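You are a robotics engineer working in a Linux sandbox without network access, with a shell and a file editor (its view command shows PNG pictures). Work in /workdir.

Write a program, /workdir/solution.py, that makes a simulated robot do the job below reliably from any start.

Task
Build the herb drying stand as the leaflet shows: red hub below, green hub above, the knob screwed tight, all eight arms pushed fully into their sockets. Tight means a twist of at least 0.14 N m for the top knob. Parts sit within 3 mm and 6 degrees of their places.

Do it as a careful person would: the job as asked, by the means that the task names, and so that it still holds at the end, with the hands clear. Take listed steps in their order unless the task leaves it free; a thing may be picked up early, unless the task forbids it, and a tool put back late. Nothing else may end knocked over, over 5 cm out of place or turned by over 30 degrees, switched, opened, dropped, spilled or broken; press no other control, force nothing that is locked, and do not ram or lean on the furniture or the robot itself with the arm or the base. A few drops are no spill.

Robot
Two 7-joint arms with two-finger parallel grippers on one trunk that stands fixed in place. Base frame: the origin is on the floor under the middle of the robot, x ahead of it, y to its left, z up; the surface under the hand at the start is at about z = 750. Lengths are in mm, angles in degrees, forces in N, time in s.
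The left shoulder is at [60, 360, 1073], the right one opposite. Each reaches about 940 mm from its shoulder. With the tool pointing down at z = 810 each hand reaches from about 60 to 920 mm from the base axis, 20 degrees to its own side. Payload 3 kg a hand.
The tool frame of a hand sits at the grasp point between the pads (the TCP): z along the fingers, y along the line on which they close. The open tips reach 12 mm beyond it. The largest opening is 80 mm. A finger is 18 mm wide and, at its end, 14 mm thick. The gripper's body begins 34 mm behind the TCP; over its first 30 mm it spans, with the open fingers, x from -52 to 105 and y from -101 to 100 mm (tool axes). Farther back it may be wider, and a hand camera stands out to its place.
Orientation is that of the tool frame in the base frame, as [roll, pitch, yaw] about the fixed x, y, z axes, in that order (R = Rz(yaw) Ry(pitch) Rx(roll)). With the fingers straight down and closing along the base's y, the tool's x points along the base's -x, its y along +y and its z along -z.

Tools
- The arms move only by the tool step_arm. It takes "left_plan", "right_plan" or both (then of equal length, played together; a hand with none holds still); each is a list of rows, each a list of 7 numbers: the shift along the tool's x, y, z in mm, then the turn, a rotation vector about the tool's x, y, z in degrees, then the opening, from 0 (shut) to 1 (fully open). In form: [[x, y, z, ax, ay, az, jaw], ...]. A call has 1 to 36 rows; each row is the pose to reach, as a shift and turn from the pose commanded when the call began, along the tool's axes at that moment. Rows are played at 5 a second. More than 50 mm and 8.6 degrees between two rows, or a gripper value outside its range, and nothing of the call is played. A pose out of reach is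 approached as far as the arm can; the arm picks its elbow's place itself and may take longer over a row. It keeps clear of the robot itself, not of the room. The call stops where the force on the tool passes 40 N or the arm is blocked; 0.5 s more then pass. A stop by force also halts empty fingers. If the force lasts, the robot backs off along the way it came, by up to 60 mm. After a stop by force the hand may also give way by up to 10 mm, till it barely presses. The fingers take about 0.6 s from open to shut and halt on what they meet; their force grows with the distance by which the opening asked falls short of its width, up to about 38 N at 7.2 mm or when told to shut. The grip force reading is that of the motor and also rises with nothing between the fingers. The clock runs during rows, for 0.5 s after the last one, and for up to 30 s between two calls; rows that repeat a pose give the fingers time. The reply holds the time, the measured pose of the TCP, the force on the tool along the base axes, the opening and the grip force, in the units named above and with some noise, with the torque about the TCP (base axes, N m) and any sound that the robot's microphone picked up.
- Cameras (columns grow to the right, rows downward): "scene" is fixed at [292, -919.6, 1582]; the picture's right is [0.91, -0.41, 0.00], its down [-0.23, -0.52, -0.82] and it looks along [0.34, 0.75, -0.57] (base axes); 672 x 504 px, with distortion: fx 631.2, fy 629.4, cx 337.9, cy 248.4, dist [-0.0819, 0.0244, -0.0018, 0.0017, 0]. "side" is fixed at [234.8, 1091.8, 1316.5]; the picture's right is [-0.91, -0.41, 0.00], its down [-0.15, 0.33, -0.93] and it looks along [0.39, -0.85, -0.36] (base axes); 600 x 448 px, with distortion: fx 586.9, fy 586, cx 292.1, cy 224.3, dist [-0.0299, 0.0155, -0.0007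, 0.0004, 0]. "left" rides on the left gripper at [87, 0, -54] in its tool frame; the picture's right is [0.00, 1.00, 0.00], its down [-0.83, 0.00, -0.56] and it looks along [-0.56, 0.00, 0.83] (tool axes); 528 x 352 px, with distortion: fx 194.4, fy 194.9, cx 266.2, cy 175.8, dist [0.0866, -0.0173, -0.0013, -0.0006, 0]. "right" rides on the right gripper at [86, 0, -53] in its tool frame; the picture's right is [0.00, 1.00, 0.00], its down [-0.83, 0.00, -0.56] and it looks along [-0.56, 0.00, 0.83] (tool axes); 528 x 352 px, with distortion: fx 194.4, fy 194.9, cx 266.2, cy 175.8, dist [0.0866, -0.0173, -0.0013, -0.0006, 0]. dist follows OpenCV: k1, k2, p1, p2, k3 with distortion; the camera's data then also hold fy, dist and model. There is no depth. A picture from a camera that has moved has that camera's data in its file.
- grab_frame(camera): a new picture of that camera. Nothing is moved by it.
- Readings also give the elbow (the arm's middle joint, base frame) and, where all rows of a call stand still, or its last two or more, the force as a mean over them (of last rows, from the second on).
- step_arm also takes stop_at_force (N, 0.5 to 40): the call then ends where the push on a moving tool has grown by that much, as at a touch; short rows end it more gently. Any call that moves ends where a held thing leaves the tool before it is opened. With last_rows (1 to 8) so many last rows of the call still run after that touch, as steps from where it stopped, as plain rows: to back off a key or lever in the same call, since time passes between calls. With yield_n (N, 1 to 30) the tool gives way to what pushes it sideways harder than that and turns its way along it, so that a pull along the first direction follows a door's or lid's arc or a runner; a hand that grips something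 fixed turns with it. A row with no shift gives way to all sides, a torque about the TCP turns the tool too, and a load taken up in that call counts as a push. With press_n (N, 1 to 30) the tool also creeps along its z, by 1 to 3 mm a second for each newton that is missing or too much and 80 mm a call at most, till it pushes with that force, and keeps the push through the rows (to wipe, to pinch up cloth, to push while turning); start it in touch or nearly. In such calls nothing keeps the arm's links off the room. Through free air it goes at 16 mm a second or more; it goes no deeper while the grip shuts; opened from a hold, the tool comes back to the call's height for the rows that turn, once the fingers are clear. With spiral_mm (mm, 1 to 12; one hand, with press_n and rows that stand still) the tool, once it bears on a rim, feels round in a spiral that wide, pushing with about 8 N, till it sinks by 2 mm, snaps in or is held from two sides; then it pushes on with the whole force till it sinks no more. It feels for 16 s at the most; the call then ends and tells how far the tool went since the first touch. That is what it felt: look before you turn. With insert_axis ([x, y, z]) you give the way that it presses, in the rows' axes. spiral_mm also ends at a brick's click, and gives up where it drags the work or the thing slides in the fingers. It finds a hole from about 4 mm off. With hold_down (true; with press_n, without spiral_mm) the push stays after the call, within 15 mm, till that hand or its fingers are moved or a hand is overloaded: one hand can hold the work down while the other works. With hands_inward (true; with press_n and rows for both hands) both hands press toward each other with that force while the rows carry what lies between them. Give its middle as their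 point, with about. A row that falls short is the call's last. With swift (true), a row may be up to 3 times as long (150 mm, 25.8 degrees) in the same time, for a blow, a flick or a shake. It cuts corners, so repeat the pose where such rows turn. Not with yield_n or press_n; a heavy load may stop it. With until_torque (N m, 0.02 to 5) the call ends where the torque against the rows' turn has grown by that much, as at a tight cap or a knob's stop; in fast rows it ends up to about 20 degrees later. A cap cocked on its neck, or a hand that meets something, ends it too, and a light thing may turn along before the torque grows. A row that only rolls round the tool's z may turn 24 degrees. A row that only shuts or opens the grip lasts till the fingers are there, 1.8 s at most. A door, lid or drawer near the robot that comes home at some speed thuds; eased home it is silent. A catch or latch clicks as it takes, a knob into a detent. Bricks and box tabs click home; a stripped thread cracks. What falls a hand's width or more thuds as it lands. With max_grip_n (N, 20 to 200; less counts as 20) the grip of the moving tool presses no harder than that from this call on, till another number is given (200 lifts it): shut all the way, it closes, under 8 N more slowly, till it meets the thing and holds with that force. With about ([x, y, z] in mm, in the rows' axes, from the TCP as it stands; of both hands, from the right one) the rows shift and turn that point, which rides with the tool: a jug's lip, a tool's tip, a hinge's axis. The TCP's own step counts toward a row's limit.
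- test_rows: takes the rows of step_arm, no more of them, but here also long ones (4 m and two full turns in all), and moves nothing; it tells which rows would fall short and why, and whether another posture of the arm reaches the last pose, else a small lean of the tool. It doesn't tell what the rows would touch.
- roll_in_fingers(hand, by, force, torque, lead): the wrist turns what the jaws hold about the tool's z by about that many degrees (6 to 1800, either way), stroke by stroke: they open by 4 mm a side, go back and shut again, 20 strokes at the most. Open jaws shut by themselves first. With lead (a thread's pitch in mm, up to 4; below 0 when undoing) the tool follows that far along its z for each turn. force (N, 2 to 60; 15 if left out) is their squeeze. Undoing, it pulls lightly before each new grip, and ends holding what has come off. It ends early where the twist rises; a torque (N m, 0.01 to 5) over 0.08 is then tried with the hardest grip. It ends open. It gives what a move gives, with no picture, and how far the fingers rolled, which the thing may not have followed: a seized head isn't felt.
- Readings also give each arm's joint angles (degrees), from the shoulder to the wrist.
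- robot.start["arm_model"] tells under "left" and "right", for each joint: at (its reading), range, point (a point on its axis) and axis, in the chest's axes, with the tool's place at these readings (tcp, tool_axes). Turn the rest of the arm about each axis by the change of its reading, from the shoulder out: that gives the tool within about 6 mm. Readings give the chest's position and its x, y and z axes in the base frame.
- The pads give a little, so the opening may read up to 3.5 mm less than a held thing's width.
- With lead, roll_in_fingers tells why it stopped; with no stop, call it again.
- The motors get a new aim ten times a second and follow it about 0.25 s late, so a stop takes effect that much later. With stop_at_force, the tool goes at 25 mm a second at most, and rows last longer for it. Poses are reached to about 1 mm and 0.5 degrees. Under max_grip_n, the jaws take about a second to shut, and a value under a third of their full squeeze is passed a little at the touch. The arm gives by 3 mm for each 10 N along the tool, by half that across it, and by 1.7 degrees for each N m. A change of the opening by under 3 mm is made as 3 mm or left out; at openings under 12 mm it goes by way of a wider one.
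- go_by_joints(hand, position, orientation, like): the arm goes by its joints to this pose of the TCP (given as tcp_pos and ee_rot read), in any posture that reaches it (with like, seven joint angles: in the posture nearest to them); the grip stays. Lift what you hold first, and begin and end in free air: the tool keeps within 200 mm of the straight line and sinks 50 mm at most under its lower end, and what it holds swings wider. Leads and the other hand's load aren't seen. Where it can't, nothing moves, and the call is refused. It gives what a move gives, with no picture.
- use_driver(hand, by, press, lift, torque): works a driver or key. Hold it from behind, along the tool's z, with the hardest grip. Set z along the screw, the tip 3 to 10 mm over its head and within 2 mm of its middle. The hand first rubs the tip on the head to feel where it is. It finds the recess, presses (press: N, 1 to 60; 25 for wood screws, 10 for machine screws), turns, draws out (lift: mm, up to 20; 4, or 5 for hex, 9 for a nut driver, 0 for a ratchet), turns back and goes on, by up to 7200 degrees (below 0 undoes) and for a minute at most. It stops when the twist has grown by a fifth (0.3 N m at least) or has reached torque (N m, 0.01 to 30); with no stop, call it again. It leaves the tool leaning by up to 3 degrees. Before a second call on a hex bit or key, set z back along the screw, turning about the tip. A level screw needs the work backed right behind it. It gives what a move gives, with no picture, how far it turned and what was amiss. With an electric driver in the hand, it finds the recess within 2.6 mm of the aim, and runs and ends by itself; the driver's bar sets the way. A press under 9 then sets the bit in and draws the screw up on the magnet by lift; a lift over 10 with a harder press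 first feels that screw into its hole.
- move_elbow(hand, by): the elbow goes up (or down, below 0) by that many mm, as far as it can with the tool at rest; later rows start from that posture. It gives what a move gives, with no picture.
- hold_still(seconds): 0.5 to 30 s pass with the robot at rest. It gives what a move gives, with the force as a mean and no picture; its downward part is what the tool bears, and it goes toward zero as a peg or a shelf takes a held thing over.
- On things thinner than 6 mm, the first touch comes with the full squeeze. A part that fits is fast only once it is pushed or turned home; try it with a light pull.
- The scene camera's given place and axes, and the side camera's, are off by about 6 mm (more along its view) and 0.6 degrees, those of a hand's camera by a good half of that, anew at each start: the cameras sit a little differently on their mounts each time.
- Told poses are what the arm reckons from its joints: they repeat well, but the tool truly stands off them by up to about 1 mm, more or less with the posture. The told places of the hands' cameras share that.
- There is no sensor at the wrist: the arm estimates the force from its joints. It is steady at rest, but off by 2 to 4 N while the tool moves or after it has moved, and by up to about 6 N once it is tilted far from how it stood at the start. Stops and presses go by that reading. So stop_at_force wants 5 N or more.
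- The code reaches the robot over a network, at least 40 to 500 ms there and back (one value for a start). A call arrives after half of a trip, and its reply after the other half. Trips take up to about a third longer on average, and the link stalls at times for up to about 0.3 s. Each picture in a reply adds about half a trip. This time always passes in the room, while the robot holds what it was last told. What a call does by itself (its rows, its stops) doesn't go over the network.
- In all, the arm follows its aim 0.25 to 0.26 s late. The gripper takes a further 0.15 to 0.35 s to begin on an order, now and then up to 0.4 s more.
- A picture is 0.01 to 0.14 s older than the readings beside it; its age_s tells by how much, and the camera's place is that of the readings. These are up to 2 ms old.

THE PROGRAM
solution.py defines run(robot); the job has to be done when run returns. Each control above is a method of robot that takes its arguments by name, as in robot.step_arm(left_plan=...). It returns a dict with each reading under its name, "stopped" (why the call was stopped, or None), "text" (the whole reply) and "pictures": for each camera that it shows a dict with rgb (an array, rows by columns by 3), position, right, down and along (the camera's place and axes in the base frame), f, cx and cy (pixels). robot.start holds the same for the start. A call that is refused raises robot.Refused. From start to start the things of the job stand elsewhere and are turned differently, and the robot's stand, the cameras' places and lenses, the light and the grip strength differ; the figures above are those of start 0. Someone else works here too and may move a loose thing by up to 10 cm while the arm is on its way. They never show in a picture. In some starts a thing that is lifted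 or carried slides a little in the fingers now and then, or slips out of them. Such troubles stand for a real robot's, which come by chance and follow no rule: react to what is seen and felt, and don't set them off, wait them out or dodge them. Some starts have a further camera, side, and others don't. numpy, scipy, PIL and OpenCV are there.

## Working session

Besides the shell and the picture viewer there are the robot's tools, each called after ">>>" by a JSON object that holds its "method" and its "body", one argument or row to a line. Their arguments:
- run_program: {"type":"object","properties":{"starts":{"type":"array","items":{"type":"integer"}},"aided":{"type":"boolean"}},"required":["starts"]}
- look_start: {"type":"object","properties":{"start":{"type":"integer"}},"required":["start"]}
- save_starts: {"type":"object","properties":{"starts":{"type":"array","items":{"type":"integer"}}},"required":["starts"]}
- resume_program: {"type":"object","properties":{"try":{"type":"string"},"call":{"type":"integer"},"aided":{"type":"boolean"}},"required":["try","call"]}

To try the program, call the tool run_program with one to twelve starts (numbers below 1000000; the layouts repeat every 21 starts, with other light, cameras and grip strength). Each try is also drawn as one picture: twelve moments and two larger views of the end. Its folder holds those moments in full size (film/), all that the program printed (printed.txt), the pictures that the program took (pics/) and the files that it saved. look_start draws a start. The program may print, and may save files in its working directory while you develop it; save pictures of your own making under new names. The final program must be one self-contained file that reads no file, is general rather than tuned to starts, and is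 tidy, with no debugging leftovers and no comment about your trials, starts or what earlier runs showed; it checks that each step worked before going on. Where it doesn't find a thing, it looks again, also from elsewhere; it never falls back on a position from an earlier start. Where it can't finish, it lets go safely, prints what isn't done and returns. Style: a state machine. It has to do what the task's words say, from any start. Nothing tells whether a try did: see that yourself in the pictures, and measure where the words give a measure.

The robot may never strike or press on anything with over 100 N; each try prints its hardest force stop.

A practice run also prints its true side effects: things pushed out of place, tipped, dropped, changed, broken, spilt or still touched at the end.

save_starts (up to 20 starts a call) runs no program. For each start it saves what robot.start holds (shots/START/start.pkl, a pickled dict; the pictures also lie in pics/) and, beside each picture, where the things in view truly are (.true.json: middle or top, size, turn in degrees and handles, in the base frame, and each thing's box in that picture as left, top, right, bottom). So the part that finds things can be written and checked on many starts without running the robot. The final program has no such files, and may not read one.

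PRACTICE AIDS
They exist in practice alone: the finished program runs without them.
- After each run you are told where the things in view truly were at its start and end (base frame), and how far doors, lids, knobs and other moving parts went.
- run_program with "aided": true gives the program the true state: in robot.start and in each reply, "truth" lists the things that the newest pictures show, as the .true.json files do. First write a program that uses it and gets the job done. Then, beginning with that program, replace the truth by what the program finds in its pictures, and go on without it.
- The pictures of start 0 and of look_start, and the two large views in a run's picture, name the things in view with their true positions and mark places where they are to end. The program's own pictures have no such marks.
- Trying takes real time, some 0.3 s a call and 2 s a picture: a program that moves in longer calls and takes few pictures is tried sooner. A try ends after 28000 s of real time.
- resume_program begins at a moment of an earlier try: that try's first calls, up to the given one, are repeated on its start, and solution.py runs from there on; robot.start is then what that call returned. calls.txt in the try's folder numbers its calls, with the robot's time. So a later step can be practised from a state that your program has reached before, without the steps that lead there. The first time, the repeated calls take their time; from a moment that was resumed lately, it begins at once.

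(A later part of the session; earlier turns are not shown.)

```bash
cd /workdir; ls runs | tail -20; wc -l src/*; cat runs/041_start427*/log.txt | head -150
```

```text
040_start331
040_start332
040_start400
040_start401
040_start402
040_start403
040_start404
040_start405
041_start402
041_start403
041_start404
041_start405
041_start424
041_start426
041_start427
041_start428
041_start430
041_start435
041_start437
041_start439
    83 src/a_geometry.py
   129 src/b_shape.py
   114 src/c_parts.py
   260 src/d_vision.py
    91 src/e_arm.py
    71 src/f_rig.py
   190 src/g_room.py
   218 src/h_find.py
   208 src/i_plan.py
   247 src/j_bench.py
   524 src/k_skills.py
   219 src/l_job.py
  2354 total
[   0|   0.0|c0|v-1] == survey post
[   9|   0.0|c0|v-1] board False [736.  50. 759.] [149.38 422.08] {'left': array([0.99, 1.  , 1.01], dtype=float32), 'right': array([1.01, 1.  , 0.98], dtype=float32)}
[  12|   5.1|c1|v-1]   vantage left n6 far255 rise84 head-41 lean30 1.2s
[  15|   8.2|c3|v0]   vantage left n6 far293 rise87 head-149 lean23 1.1s
[  21|  15.2|c7|v1]   vantage right n6 far252 rise86 head-76 lean27 1.8s
[  50|  18.9|c10|v2] board True [738.  49. 759.] [151.4  423.09] {'left': array([0.99, 1.  , 1.01], dtype=float32), 'right': array([1.02, 1.  , 0.98], dtype=float32)}
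[ 380|  18.9|c10|v2] stock [('foot', 788, 48, 770), ('red', 653, -27, 772), ('green', 840, -299, 772), ('spacer', 633, 69, 774), ('knob', 908, 83, 767), ('post', 852, 301, 783), ('arm', 773, -200, 773), ('arm', 636, -199, 773), ('arm', 682, -199, 773), ('arm', 728, -198, 773), ('arm', 676, 292, 773), ('arm', 629, 292, 773), ('arm', 723, 292, 773), ('arm', 770, 293, 773)]
[ 380|  18.9|c10|v2] == learn_cameras post
[ 389|  18.9|c10|v2]   vantage right n6 far139 rise58 head-101 lean6 9.5s
[ 411|  50.8|c12|v3]   vantage right n6 far168 rise58 head99 lean22 11.4s
[ 422|  56.3|c14|v4]   vantage right n6 far146 rise46 head-175 lean33 8.1s
[ 435|  63.7|c16|v5]   vantage right n6 far149 rise69 head1 lean25 7.6s
[ 447|  70.5|c18|v6]   vantage right n6 far182 rise28 head-84 lean50 7.6s
[ 467|  74.4|c20|v7] mount right [ 0.58  3.49 -2.9  -0.24  0.22 -0.21]
[ 486|  74.4|c20|v7] board True [737.92  49.29 759.  ] [151.59 422.52] {'left': array([0.99, 1.  , 1.01], dtype=float32), 'right': array([1.02, 1.  , 0.98], dtype=float32)}
[ 486|  74.4|c20|v7] == learn_cameras post
[ 503|  85.6|c22|v7]   vantage left n6 far143 rise64 head104 lean3 12.5s
[ 519|  92.3|c25|v8]   vantage left n6 far158 rise64 head-97 lean25 11.9s
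[ 534|  98.8|c27|v9]   vantage left n6 far145 rise37 head154 lean37 11.5s
[ 549| 105.2|c29|v10]   vantage left n6 far171 rise44 head40 lean42 8.8s
[ 566| 111.4|c31|v11]   vantage left n6 far155 rise42 head-151 lean25 10.9s
[ 590| 120.7|c33|v12] mount left [-1.89 -1.33  5.97 -0.37 -0.03  0.1 ]
[ 610| 120.7|c33|v12] board True [739.  48. 759.] [150.39 422.08] {'left': array([0.99, 1.  , 1.01], dtype=float32), 'right': array([1.02, 1.  , 0.98], dtype=float32)}
[ 610| 120.7|c33|v12] == place_foot post
[ 621| 120.7|c33|v12]   vantage left n6 far147 rise72 head-128 lean6 10.7s
[ 625| 132.0|c35|v13]   measure foot [13] 1.00 [174] [-0.08 -0.3   0.46  0.27 -0.4  -0.03]
[ 626| 132.0|c35|v13]   located foot [789.99  48.86 769.46] [-0.01 -0.    1.  ]
[ 629| 132.0|c35|v13]   plan foot [789.99  48.86 769.46] left c0.2 w41.7 lean7 z32 tilt7/7 gc0.0
[ 633| 137.2|c38|v14]   measure foot [13, 14] 0.90 [174 203] [ 0.16  0.1   0.85 -0.33 -0.22 -0.03]
[ 635| 142.3|c41|v14]   took 41.4 36.8
[ 640| 147.3|c45|v15]   measure foot [15] 0.82 [201] [ 0.19 -0.03  0.21  0.02 -0.87  1.08]
[ 640| 147.3|c45|v15] == gather post
[ 641| 147.3|c45|v15]   plan green [ 837.12 -300.05  771.93] right c0.8 w42.8 lean8 z17 tilt8/8 gc0.0
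[ 642| 147.3|c45|v15]   plan knob [908.98  83.84 767.63] NONE
[ 647| 147.3|c45|v15]   vantage left n6 far134 rise61 head-166 lean48 5.3s
[ 650| 153.1|c48|v16]   measure knob [16] 0.90 [103] [-0.96  1.09  0.07 -0.04 -0.02  0.  ]
[ 650| 153.1|c48|v16]   located knob [907.95  85.01 767.08] [-0.  0.  1.]
[ 655| 153.1|c48|v16]   plan knob [907.95  85.01 767.08] left c9.3 w27.9 lean42 z24 tilt42/42 gc0.6
[ 663| 164.1|c53|v17]   measure knob [16, 17] 0.91 [103  62] [-0.27 -0.17  0.22 -0.1  -0.2   0.  ]
[ 665| 168.8|c56|v17]   took 27.0 36.7
[ 667| 171.4|c58|v18]   measure knob [18] 0.94 [66] [-0.55  0.2   0.41  0.18 -1.87  0.24]
[ 676| 171.4|c59|v18]   STOP go_by_joints stopped (left hand): the held thing left the tool; the commanded pose is now the measured one [array([-2.3,  1.5,  0.9]), array([ 0.3, -0.7,  0.6])]
[ 676| 174.7|c59|v18] PRINT gather: the left arm did not get through: stopped (left hand): the held thing left the tool; the commanded pose is now the measured one
[ 676| 174.7|c59|v18] == recover post
[ 679| 174.7|c59|v18]   vantage left n6 far190 rise63 head-27 lean12 3.1s
[ 681| 179.0|c62|v19]   measure foot [19] 0.99 [213] [-0.39 -0.04  0.11  0.63  0.81 -0.41]
[ 682| 179.0|c62|v19]   measure foot [19] 0.99 [211] [-0.04 -0.02  0.21  0.3   0.47  0.03]
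[ 687| 179.0|c62|v19]   vantage left n6 far193 rise60 head127 lean7 5.6s
[ 690| 183.6|c64|v20]   measure foot [19, 20] 0.95 [212 217] [-0.01 -0.08  0.11 -0.33 -0.12  0.22]
[ 690| 183.6|c64|v20]   measure foot [19, 20] 0.96 [213 217] [ 0.01 -0.01  0.19 -0.05  0.09  0.02]
[ 691| 183.6|c64|v20]   vantage left n5 far191 rise48 head-121 lean14 0.7s
[ 694| 188.6|c66|v21]   measure foot [19, 20, 21] 0.95 [213 218 207] [ 0.21  0.17  0.09  0.18 -0.27 -0.02]
[ 695| 188.6|c66|v21]   measure foot [19, 20, 21] 0.95 [213 218 208] [ 0.01  0.02  0.18  0.24 -0.11 -0.01]
[ 702| 188.6|c66|v21]   in joint post 0.1 0.4
[ 705| 188.6|c66|v21]   vantage left n6 far271 rise82 head-88 lean30 3.7s
[ 734| 195.4|c68|v22] stock [('foot', 752, 51, 769), ('red', 657, -24, 772), ('green', 837, -300, 772), ('spacer', 637, 70, 774), ('post', 851, 303, 782), ('arm', 770, -198, 773), ('arm', 632, -196, 774), ('arm', 677, -197, 773), ('arm', 723, -197, 773), ('arm', 678, 296, 772), ('arm', 632, 296, 772), ('arm', 724, 296, 773), ('arm', 771, 296, 773)]
[ 737| 195.4|c68|v22]   vantage left n6 far302 rise85 head36 lean28 2.8s
[ 759| 204.1|c70|v23] stock [('foot', 752, 51, 769), ('red', 657, -24, 772), ('green', 837, -300, 772), ('spacer', 637, 70, 774), ('post', 851, 303, 782), ('arm', 770, -198, 773), ('arm', 632, -196, 774), ('arm', 677, -197, 773), ('arm', 723, -197, 773), ('arm', 678, 296, 772), ('arm', 632, 296, 772), ('arm', 724, 296, 773), ('arm', 771, 296, 773)]
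[ 764| 213.4|c72|v23]   vantage right n6 far269 rise83 head-148 lean29 1.9s
[ 784| 218.9|c75|v24] stock [('foot', 752, 51, 769), ('red', 657, -24, 772), ('green', 837, -300, 772), ('spacer', 637, 70, 774), ('post', 851, 303, 782), ('arm', 770, -198, 773), ('arm', 632, -196, 774), ('arm', 677, -197, 773), ('arm', 723, -197, 773), ('arm', 678, 296, 772), ('arm', 632, 296, 772), ('arm', 724, 296, 773), ('arm', 771, 296, 773)]
[ 990| 218.9|c75|v24] stock [('foot', 752, 51, 769), ('red', 658, -24, 772), ('green', 837, -296, 772), ('spacer', 638, 70, 774), ('post', 851, 301, 782), ('arm', 632, 294, 773), ('arm', 630, -196, 773), ('arm', 678, 293, 773), ('arm', 769, -196, 773), ('arm', 677, -196, 773), ('arm', 771, 294, 773), ('arm', 724, 294, 773), ('arm', 723, -196, 773)]
[ 990| 218.9|c75|v24] == gather post
[ 990| 218.9|c75|v24]   plan green [ 836.68 -296.18  772.01] right c0.9 w42.8 lean15 z17 tilt15/15 gc0.0
[ 990| 218.9|c75|v24] == fetch post
[1010| 253.6|c77|v24]   vantage left n6 far155 rise72 head90 lean18 10.2s
[1015| 259.9|c80|v25]   measure post [25] 1.00 [260] [-0.2  -1.32  0.15 -1.53  0.1  -0.04]
[1015| 259.9|c80|v25]   located post [850.02 301.22 782.16] [-0. -1. -0.]
[1016| 259.9|c80|v25]   plan post [850.02 301.22 782.16] left c2.4 w21.6 lean85 z88 tilt16/85 gc0.0
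[1022| 269.1|c84|v26]   measure post [25, 26] 0.99 [260 204] [ 0.67  0.01 -0.12 -0.04  0.06  0.42]
[1024| 273.4|c87|v26]   took 21.3 37.1
[1027| 276.0|c89|v27]   measure post [27] 0.95 [121] [-0.36  0.09 -0.66  0.57  0.54  0.48]
[1027| 276.0|c89|v27] == put_in post
[1034| 282.9|c93|v28]   measure post [28] 0.90 [121] [-0.22  0.   -0.01  0.17 -0.12 -0.04]
[1034| 282.9|c93|v28]   fit [28] foot [0.0] [0] [0. 0. 0. 0. 0. 0.] post [0.9] [121] [-0.01  0.    0.    0.   -0.   -0.  ]
[1034| 282.9|c93|v28]   gauge doubt 1.589
[1037| 284.8|c95|v29]   fit [29] foot [0.0] [0] [-0.33 -0.18 -0.02  0.   -0.01 -0.  ] post [0.92] [121] [ 0.08 -0.   -0.01 -0.04  0.1  -0.04]
[1037| 284.8|c95|v29]   gauge doubt 1.248
[1047| 284.8|c95|v29]   vantage right n6 far216 rise38 head-141 lean30 10.4s
[1054| 292.2|c98|v30]   fit [29, 30] foot [0.0, 0.97] [  0 142] [ 0.48  1.33  0.19  0.34 -0.33 -0.63] post [0.9, 0.9] [121 120] [-0.1   0.03  0.07 -0.14  0.01 -0.02]
[1054| 292.2|c98|v30]   gauge doubt 0.359
[1063| 292.2|c98|v30]   vantage right n6 far201 rise50 head-70 lean39 8.9s
[1070| 298.7|c101|v31]   fit [29, 30, 31] foot [0.0, 0.97, 0.96] [  0 142 175] [ 0.01  0.24 -0.03  0.39 -0.05 -0.16] post [0.91, 0.9, 0.99] [121 121  73] [ 0.16 -0.07 -0.13 -0.02 -0.04 -0.03]
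[1070| 298.7|c101|v31]   gauge doubt 0.165
[1074| 300.6|c104|v33]   fit [30, 32, 33] foot [0.98, 0.95, 0.0] [142 171   0] [ 0.01  0.07 -0.01  0.08 -0.03 -0.46] post [0.9, 1.0, 0.97] [121  67 121] [ 0.06 -0.02 -0.03  0.21 -0.03 -0.07]
[1074| 300.6|c104|v33]   gauge doubt 0.17
[1078| 303.0|c107|v35]   fit [34, 35] foot [0.0, 0.9] [  0 170] [-0.14 -0.08  0.06  0.08  0.07 -0.  ] post [0.98, 1.0] [121  60] [ 0.21  0.03 -0.03  0.13  0.11 -0.04]
[1078| 303.0|c107|v35]   height 16.2 told 16.0 F [-2.8, 2.5, 4.4]
[1084| 306.1|c110|v37]   fit [36, 37] foot [0.0, 0.95] [  0 161] [-0.18  0.11  0.15  0.09  0.1  -0.  ] post [0.98, 0.98] [121  50] [ 0.05  0.04  0.1   0.2   0.09 -0.04]
[1084| 306.1|c110|v37]   height 0.0 told 0.1 F [-3.7, 2.7, 7.0]
[1093| 309.3|c114|v39]   measure foot [38, 39] 0.63 [112 223] [-0.05 -0.49  0.28 -0.08  0.1   0.12]
[1094| 309.3|c114|v39]   measure post [38, 39] 0.95 [170  58] [-0.   -0.06 -0.42  0.4   0.83  0.29]
[1094| 309.3|c114|v39] PRINT post: in place
[1094| 309.3|c114|v39] == fetch red
[1108| 317.9|c117|v39]   vantage right n6 far125 rise73 head72 lean2 9.1s
[1113| 324.1|c120|v40]   measure red [40] 0.96 [254] [ 0.44  1.31  0.19 -0.02  0.09 -0.13]
[1113| 324.1|c120|v40]   located red [658.26 -22.64 772.26] [0. 0. 1.]
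[1117| 324.1|c120|v40]   plan red [658.26 -22.64 772.26] left c4.1 w42.8 lean8 z17 tilt8/7 gc1.7
[1127| 338.7|c127|v41]   measure red [40, 41] 0.98 [251 267] [-0.47 -0.62  0.72  0.25 -0.38 -0.01]
[1130| 343.8|c130|v41]   took 42.4 36.3
[1133| 346.4|c132|v42]   measure red [42] 0.95 [221] [-0.33  0.1  -0.13  0.64 -1.07  0.22]
[1133| 346.4|c132|v42] == put_in red
[1141| 351.7|c136|v43]   measure red [43] 0.88 [221] [ 0.01  0.05  0.    0.07  0.12 -0.09]
[1142| 351.7|c136|v43]   fit [43] post [0.95] [184] [-0.37  0.02 -0.31 -0.05 -0.23 -1.28] red [0.88] [221] [ 0.01 -0.   -0.09 -0.02  0.05  0.01]
[1142| 351.7|c136|v43]   gauge doubt 0.573
[1145| 353.6|c138|v44]   fit [44] post [0.96] [190] [ 0.23  0.1  -0.21 -0.11 -0.1  -0.04] red [0.89] [221] [-0.05  0.04 -0.07 -0.06 -0.07  0.02]
[1145| 353.6|c138|v44]   gauge doubt 0.574
[1157| 353.6|c138|v44]   vantage right n6 far221 rise12 head177 lean55 11.8s
[1165| 361.2|c141|v45]   fit [44, 45] post [0.96, 0.95] [190 227] [-0.08  0.21  0.44  0.29  0.26  0.19] red [0.88, 0.84] [222 143] [ 0.06  0.08  0.11 -0.03 -0.3  -0.17]
[1165| 361.2|c141|v45]   gauge doubt 0.195
[1169| 363.2|c144|v47]   fit [46, 47] post [0.96, 0.98] [226 181] [-0.33  0.07  0.2   0.05  0.04  0.1 ] red [0.83, 0.88] [144 222] [-0.01 -0.12 -0.   -0.06  0.    0.14]
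[1169| 363.2|c144|v47]   gauge doubt 0.189
[1176| 367.1|c147|v49]   fit [48, 49] post [0.98, 0.95] [169 203] [ 0.26 -0.05  0.24 -0.07 -0.07 -0.21] red [0.89, 0.89] [222 127] [ 0.04  0.12 -0.08  0.16  0.01 -0.19]
[1176| 367.1|c147|v49]   height 73.6 told 73.8 F [0.4, 0.8, -1.3]
[1183| 371.1|c150|v51]   fit [50, 51] post [0.96, 0.96] [158 179] [ 0.    0.18 -0.12  0.04 -0.02 -0.4 ] red [0.85, 0.83] [180 102] [ 0.06  0.04 -0.15  0.08  0.08  0.03]
[1183| 371.1|c150|v51]   height 50.0 told 49.8 F [-0.4, 0.9, -0.5]
[1203| 374.3|c154|v53]   measure post [52, 53] 0.74 [193 227] [ 0.18 -0.36 -0.24 -0.04  0.09  0.91]
[1204| 374.3|c154|v53]   measure red [52, 53] 0.87 [231 197] [ 0.22 -0.24  0.18 -0.31  0.22  1.74]
[1204| 374.3|c154|v53] PRINT red: in place
[1204| 374.3|c154|v53] == fetch spacer
[1216| 382.2|c156|v53]   vantage left n6 far116 rise74 head59 lean7 8.7s
[1224| 390.7|c161|v54]   measure spacer [54] 0.95 [118] [ 0.02 -0.21  0.27 -0.22 -0.16 -0.  ]
[1224| 390.7|c161|v54]   located spacer [638.22  69.42 774.27] [-0.  0.  1.]
[1245| 390.7|c161|v54]   plan spacer [638.22  69.42 774.27] right c1.9 w29.4 lean30 z20 tilt30/30 gc0.8
[1257| 409.4|c169|v55]   measure spacer [54, 55] 0.96 [117  90] [ 0.11  0.05  0.86 -0.32  0.05 -0.  ]
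[1260| 413.9|c172|v55]   took 29.3 36.8
[1264| 417.2|c174|v56]   measure spacer [56] 0.90 [105] [ 0.4   0.38  0.4   0.63 -0.47  0.37]
[1264| 417.2|c174|v56] == put_in spacer
[1271| 423.1|c179|v57]   measure spacer [57] 0.90 [105] [ 0.4   0.05 -0.16 -0.29 -0.18 -0.17]
[1271| 423.1|c179|v57]   fit [57] post [0.15] [3] [-0.19  0.1  -0.02 -0.03  0.05  0.01] spacer [0.91] [105] [ 0.11 -0.02 -0.04 -0.06 -0.1  -0.04]
[1271| 423.1|c179|v57]   gauge doubt 0.525
[1273| 424.9|c181|v58]   fit [58] post [0.2] [4] [-0.08  0.04  0.   -0.09 -0.03 -0.03] spacer [0.91] [105] [-0.01  0.01  0.04 -0.04 -0.05 -0.03]
[1273| 424.9|c181|v58]   gauge doubt 0.772
[1279| 424.9|c181|v58]   vantage left n6 far188 rise14 head101 lean48 6.0s
[1287| 432.8|c184|v59]   fit [58, 59] post [0.25, 0.88] [  5 145] [ 0.12 -0.05 -0.05  0.1  -0.1   1.18] spacer [0.93, 0.65] [105  72] [ 0.01  0.06 -0.03  0.11 -0.16  0.07]
[1287| 432.8|c184|v59]   gauge doubt 0.286
[1296| 432.8|c184|v59]   vantage left n6 far236 rise1 head172 lean90 8.6s
[1308| 442.5|c189|v60]   fit [58, 59, 60] post [0.15, 0.89, 0.98] [  3 145 186] [ 0.17 -0.13  0.1   0.   -0.04 -0.33] spacer [0.92, 0.64, 0.86] [105  73 105] [ 0.09 -0.04  0.18 -0.13  0.77 -0.08]
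[1308| 442.5|c189|v60]   gauge doubt 0.259
[1311| 444.6|c192|v62]   fit [59, 61, 62] post [0.88, 0.98, 0.0] [145 186   0] [-0.18  0.01 -0.    0.02  0.06 -0.12] spacer [0.64, 0.84, 0.92] [ 72 105 105] [ 0.09 -0.06 -0.09  0.03 -0.15  0.01]
[1311| 444.6|c192|v62]   gauge doubt 0.25
[1316| 448.5|c195|v64]   fit [63, 64] post [0.98, 0.0] [163   0] [-0.22  0.04  0.13 -0.14  0.12 -0.91] spacer [0.99, 0.95] [ 51 106] [ 0.07 -0.05  0.13 -0.04 -0.52 -0.03]
[1316| 448.5|c195|v64]   height 47.4 told 47.7 F [-2.2, -1.4, 0.4]
[1320| 452.3|c198|v66]   fit [65, 66] post [1.0, 0.9] [141  18] [-0.25 -0.03 -0.1   0.03  0.07 -0.18] spacer [0.85, 0.93] [61 94] [ 0.25 -0.08 -0.04 -0.19 -0.62 -0.12]
[1320| 452.3|c198|v66]   height 24.6 told 24.4 F [0.4, -1.0, 0.0]
[1323| 455.6|c202|v68]   measure post [67, 68] 0.84 [186  19] [ 0.16 -0.47  0.02  0.11  0.01 -0.6 ]
[1323| 455.6|c202|v68]   measure spacer [67, 68] 0.93 [86 70] [-0.18 -0.1   0.91 -0.24  0.22  0.  ]
[1323| 455.6|c202|v68] PRINT spacer: in place
[1323| 455.6|c202|v68] == fetch green
[1327| 461.0|c204|v68]   vantage right n6 far128 rise74 head14 lean1 2.4s
[1331| 467.7|c208|v69]   measure green [69] 0.99 [278] [ 0.52  0.65  0.21  0.16  0.05 -0.02]
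```

```bash
cd /workdir; cat src/l_job* 
```

```text
# ----------------------------------------------------------------------------
# The job, as a state machine: each state does its step, checks it and names the next state
# ----------------------------------------------------------------------------

MOST_TROUBLES = 8   # in one step
HARD = 7.0          # the cost of a plan that leaves no margin


class Job(Handler):
    def __init__(self, robot):
        super().__init__(robot)
        self.far_views = []
        self.calibrated = set()
        self.gathered = False
        self.tight = False
        self.troubles = Counter()
        self.setbacks = Trouble, robot.Refused, ValueError, LookupError   # the last two come of empty measurements

    def run(self):
        state = "survey"
        while state:
            try:
                state = getattr(self, state)()
            except self.setbacks as trouble:
                print(f"{state}: {trouble}")
                self.troubles[len(self.stand)] += 1
                state = "recover" if self.troubles[len(self.stand)] <= MOST_TROUBLES else "give_up"

    def choose(self):
        if len(self.calibrated) < len(SIDES):
            return "learn_cameras" if self.loose("foot") else "survey"
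        if self.held:
            ready = self.gathered and self.next_part and self.next_part not in self.unseated
            return "put_in" if ready and self.held.kind == kind_of(self.next_part) else "lay_down"
        if "foot" not in self.stand:
            return "place_foot"
        if not self.gathered:
            return "gather"
        if "knob" in self.stand and not self.tight:
            return "tighten"
        if self.next_part:
            return "draw_out" if self.next_part in self.unseated else "fetch"
        return "inspect"

    def see_board(self):
        """Takes the cameras' colour casts and the board from the far views; tells if the board is as believed."""
        views, believed = self.rig.first_views + self.far_views, self.board
        for side in SIDES:
            self.rig.gains[side] *= colour_gains([view for view in views if view.side == side], believed)
        self.board = find_board(views) or believed
        return np.abs(np.r_[(self.board.T - believed.T)[:2, 3], self.board.half - believed.half]).max() < 25

    def survey(self):
        self.see_board()
        for _ in range(3):
            self.far_views = list(self.overview())
            if self.see_board():
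                break
        self.take_stock(self.far_views, KIT)
        if not self.loose("foot"):
            raise Trouble("the foot is not to be found")
        return "choose"

    def learn_cameras(self):
        side = next(side for side in SIDES[::-1] if side not in self.calibrated)
        self.calibrate(side, self.loose("foot")[0], self.far_views)
        self.calibrated.add(side)
        self.see_board()
        self.foot_home = self.loose("foot")[0].T[:3, 3]
        for body in self.bodies():
            self.mark_rests(body)
        return "choose"

    def place_foot(self):
        self.search()
        self.slide_foot()
        return "choose"

    def gather(self):
        """Brings nearer what would be hard to take from behind the stand or from under it."""
        def awkward(body):
            x, y, _ = body.middle - post[:3, 3]
            return x > 0 or np.hypot(x, y) < 90

        post = self.stand["foot"].T @ JOINTS["post"].seat
        to_come = [Body("post", post)]
        for name in ("red", "spacer", "green", "knob"):
            for body in filter(awkward, self.loose(name)):
                self.things += to_come
                plan = make_plan(self, body, seat_goals(JOINTS[name]._replace(seat=on_post(name)), post))
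                self.things = self.bodies(*to_come)
                if plan is None or plan.cost > HARD:
                    self.bring_near(*self.locate(name))
            to_come.append(Body(name, post @ on_post(name)))
        self.gathered = True
        return "choose"

    def plan_to_move(self, body):
        goals = self.board_goals(body)
        plans = (make_plan(self, body, goals, avoid=self.failed_grasps, least_gap=gap) for gap in (1.0, -1.5))
        return next(filter(None, plans), None)

    def bring_near(self, body, view):
        plan = self.plan_to_move(body)
        if plan is None:
            raise Trouble(f"the {body.kind} lies where no hand can take it")
        self.pick_up(body, plan, view)
        self.set_down()

    def stray_arm(self):
        """A loose arm near the stand that should go first, unless this step has had trouble enough; else None."""
        near = [b for b in self.loose("arm") if np.linalg.norm(b.middle - self.stand["foot"].middle) < ARM_ROOM]
        return next(filter(self.plan_to_move, near), None) if self.troubles[len(self.stand)] < 4 else None

    def choose_arm(self, goals):
        """The loose arm that is easy to put in; far ones go first, and those on the side that the socket faces."""
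        def handicap(body):
            x, y, _ = body.middle - self.stand["foot"].middle
            return 2 * ramp(np.sign(y) * goals[0].T[1, 2], 0.3, -0.3) - x / 300

        best = np.inf, None
        for body in sorted(self.loose("arm"), key=handicap):
            if best[0] > handicap(body) + 2.5 and (plan := make_plan(self, body, goals)):
                best = min(best, (plan.cost + handicap(body), body), key=first)
        return best[1]

    def fetch(self):
        name = self.next_part
        joint, kind = JOINTS[name], kind_of(name)
        goals = seat_goals(joint, self.stand[joint.host].T)
        body, view = self.locate(kind, (self.stray_arm() or self.choose_arm(goals)) if kind == "arm" else None)
        plan = make_plan(self, body, goals, avoid=self.failed_grasps)
        if plan is None:
            self.bring_near(body, view)
            raise Trouble(f"the {kind} had to be moved first")
        self.pick_up(body, plan, view)
        if kind not in ON_RESTS and np.linalg.norm(between(plan.grasp.T, inverse(body.T))[:3]) > 10:
            self.set_down()
            raise Trouble(f"the {kind} slid too far in the fingers to be carried")
        return "put_in"

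    def put_in(self):
        name = self.next_part
        joint = JOINTS[name]
        goal = self.choose_goal(seat_goals(joint, self.stand[joint.host].T))
        if goal is None:
            self.set_down()
            raise Trouble(f"the {name} could not be put in as it was held")
        self.join(name, goal)
        print(f"{name}: in place")
        return "choose"

    def tighten(self):
        self.screw_knob()
        self.tight = True
        print("knob: tight")
        return "choose"

    def draw_out(self):
        """Takes a part that is not home out of its joint, to put it in anew."""
        name = self.next_part
        joint, body = JOINTS[name], self.unseated[name]
        view = self.watch_alone(apply(body.T, CLOUDS[body.kind][::7]), from_above(35, 30), skip=[body])
        measure([view], Free([body], [1.5] * 6), self.things)
        lift = body.T[:3, 2] * (joint.entry + HOVER + 15 - self.height_over_seat(name, body))
        plan = make_plan(self, body, seat_goals(joint, self.stand[joint.host].T), lift, self.failed_grasps)
        if plan is None:
            raise Trouble(f"the {name} is not home and cannot be taken")
        del self.unseated[name]
        self.pick_up(body, plan, view, lift)
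        return "choose"

    def lay_down(self):
        self.set_down()
        return "recover"

    def recover(self):
        self.back_out()
        if self.held and self.troubles[len(self.stand)] % 3 == 0:
            return "lay_down"
        if "foot" in self.stand:
            left_at = self.stand["foot"].middle
            self.review()
            if len(self.stand) == 1 and np.linalg.norm(self.stand["foot"].middle - left_at) > 12:
                self.stand, self.gathered = {}, False
        self.tight &= "knob" in self.stand
        if self.calibrated:
            self.search()
        return "choose"

    def inspect(self):
        self.review()
        if self.next_part:
            raise Trouble(f"the {self.next_part} is not in its place")
        for side in SIDES:
            self.park(side)
        print("The stand is built.")

    def give_up(self):
        with suppress(*self.setbacks):
            self.back_out()
            if self.held:
                self.set_down()
        with suppress(*self.setbacks):
            if self.held:
                side = self.held.hand
                self.rig.go(side, shift(z=-300) @ self.rig.tools[side], 15, stop_at_force=TOUCH_FORCE)
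                self.let_go()
        for side in SIDES:
            with suppress(*self.setbacks):
                self.park(side)
        undone = [name for name in JOINTS if name not in self.stand] + ["tightening the knob"] * (not self.tight)
        print("Not done:", ", ".join(undone) or "the last check")


def run(robot):
    Job(robot).run()
```

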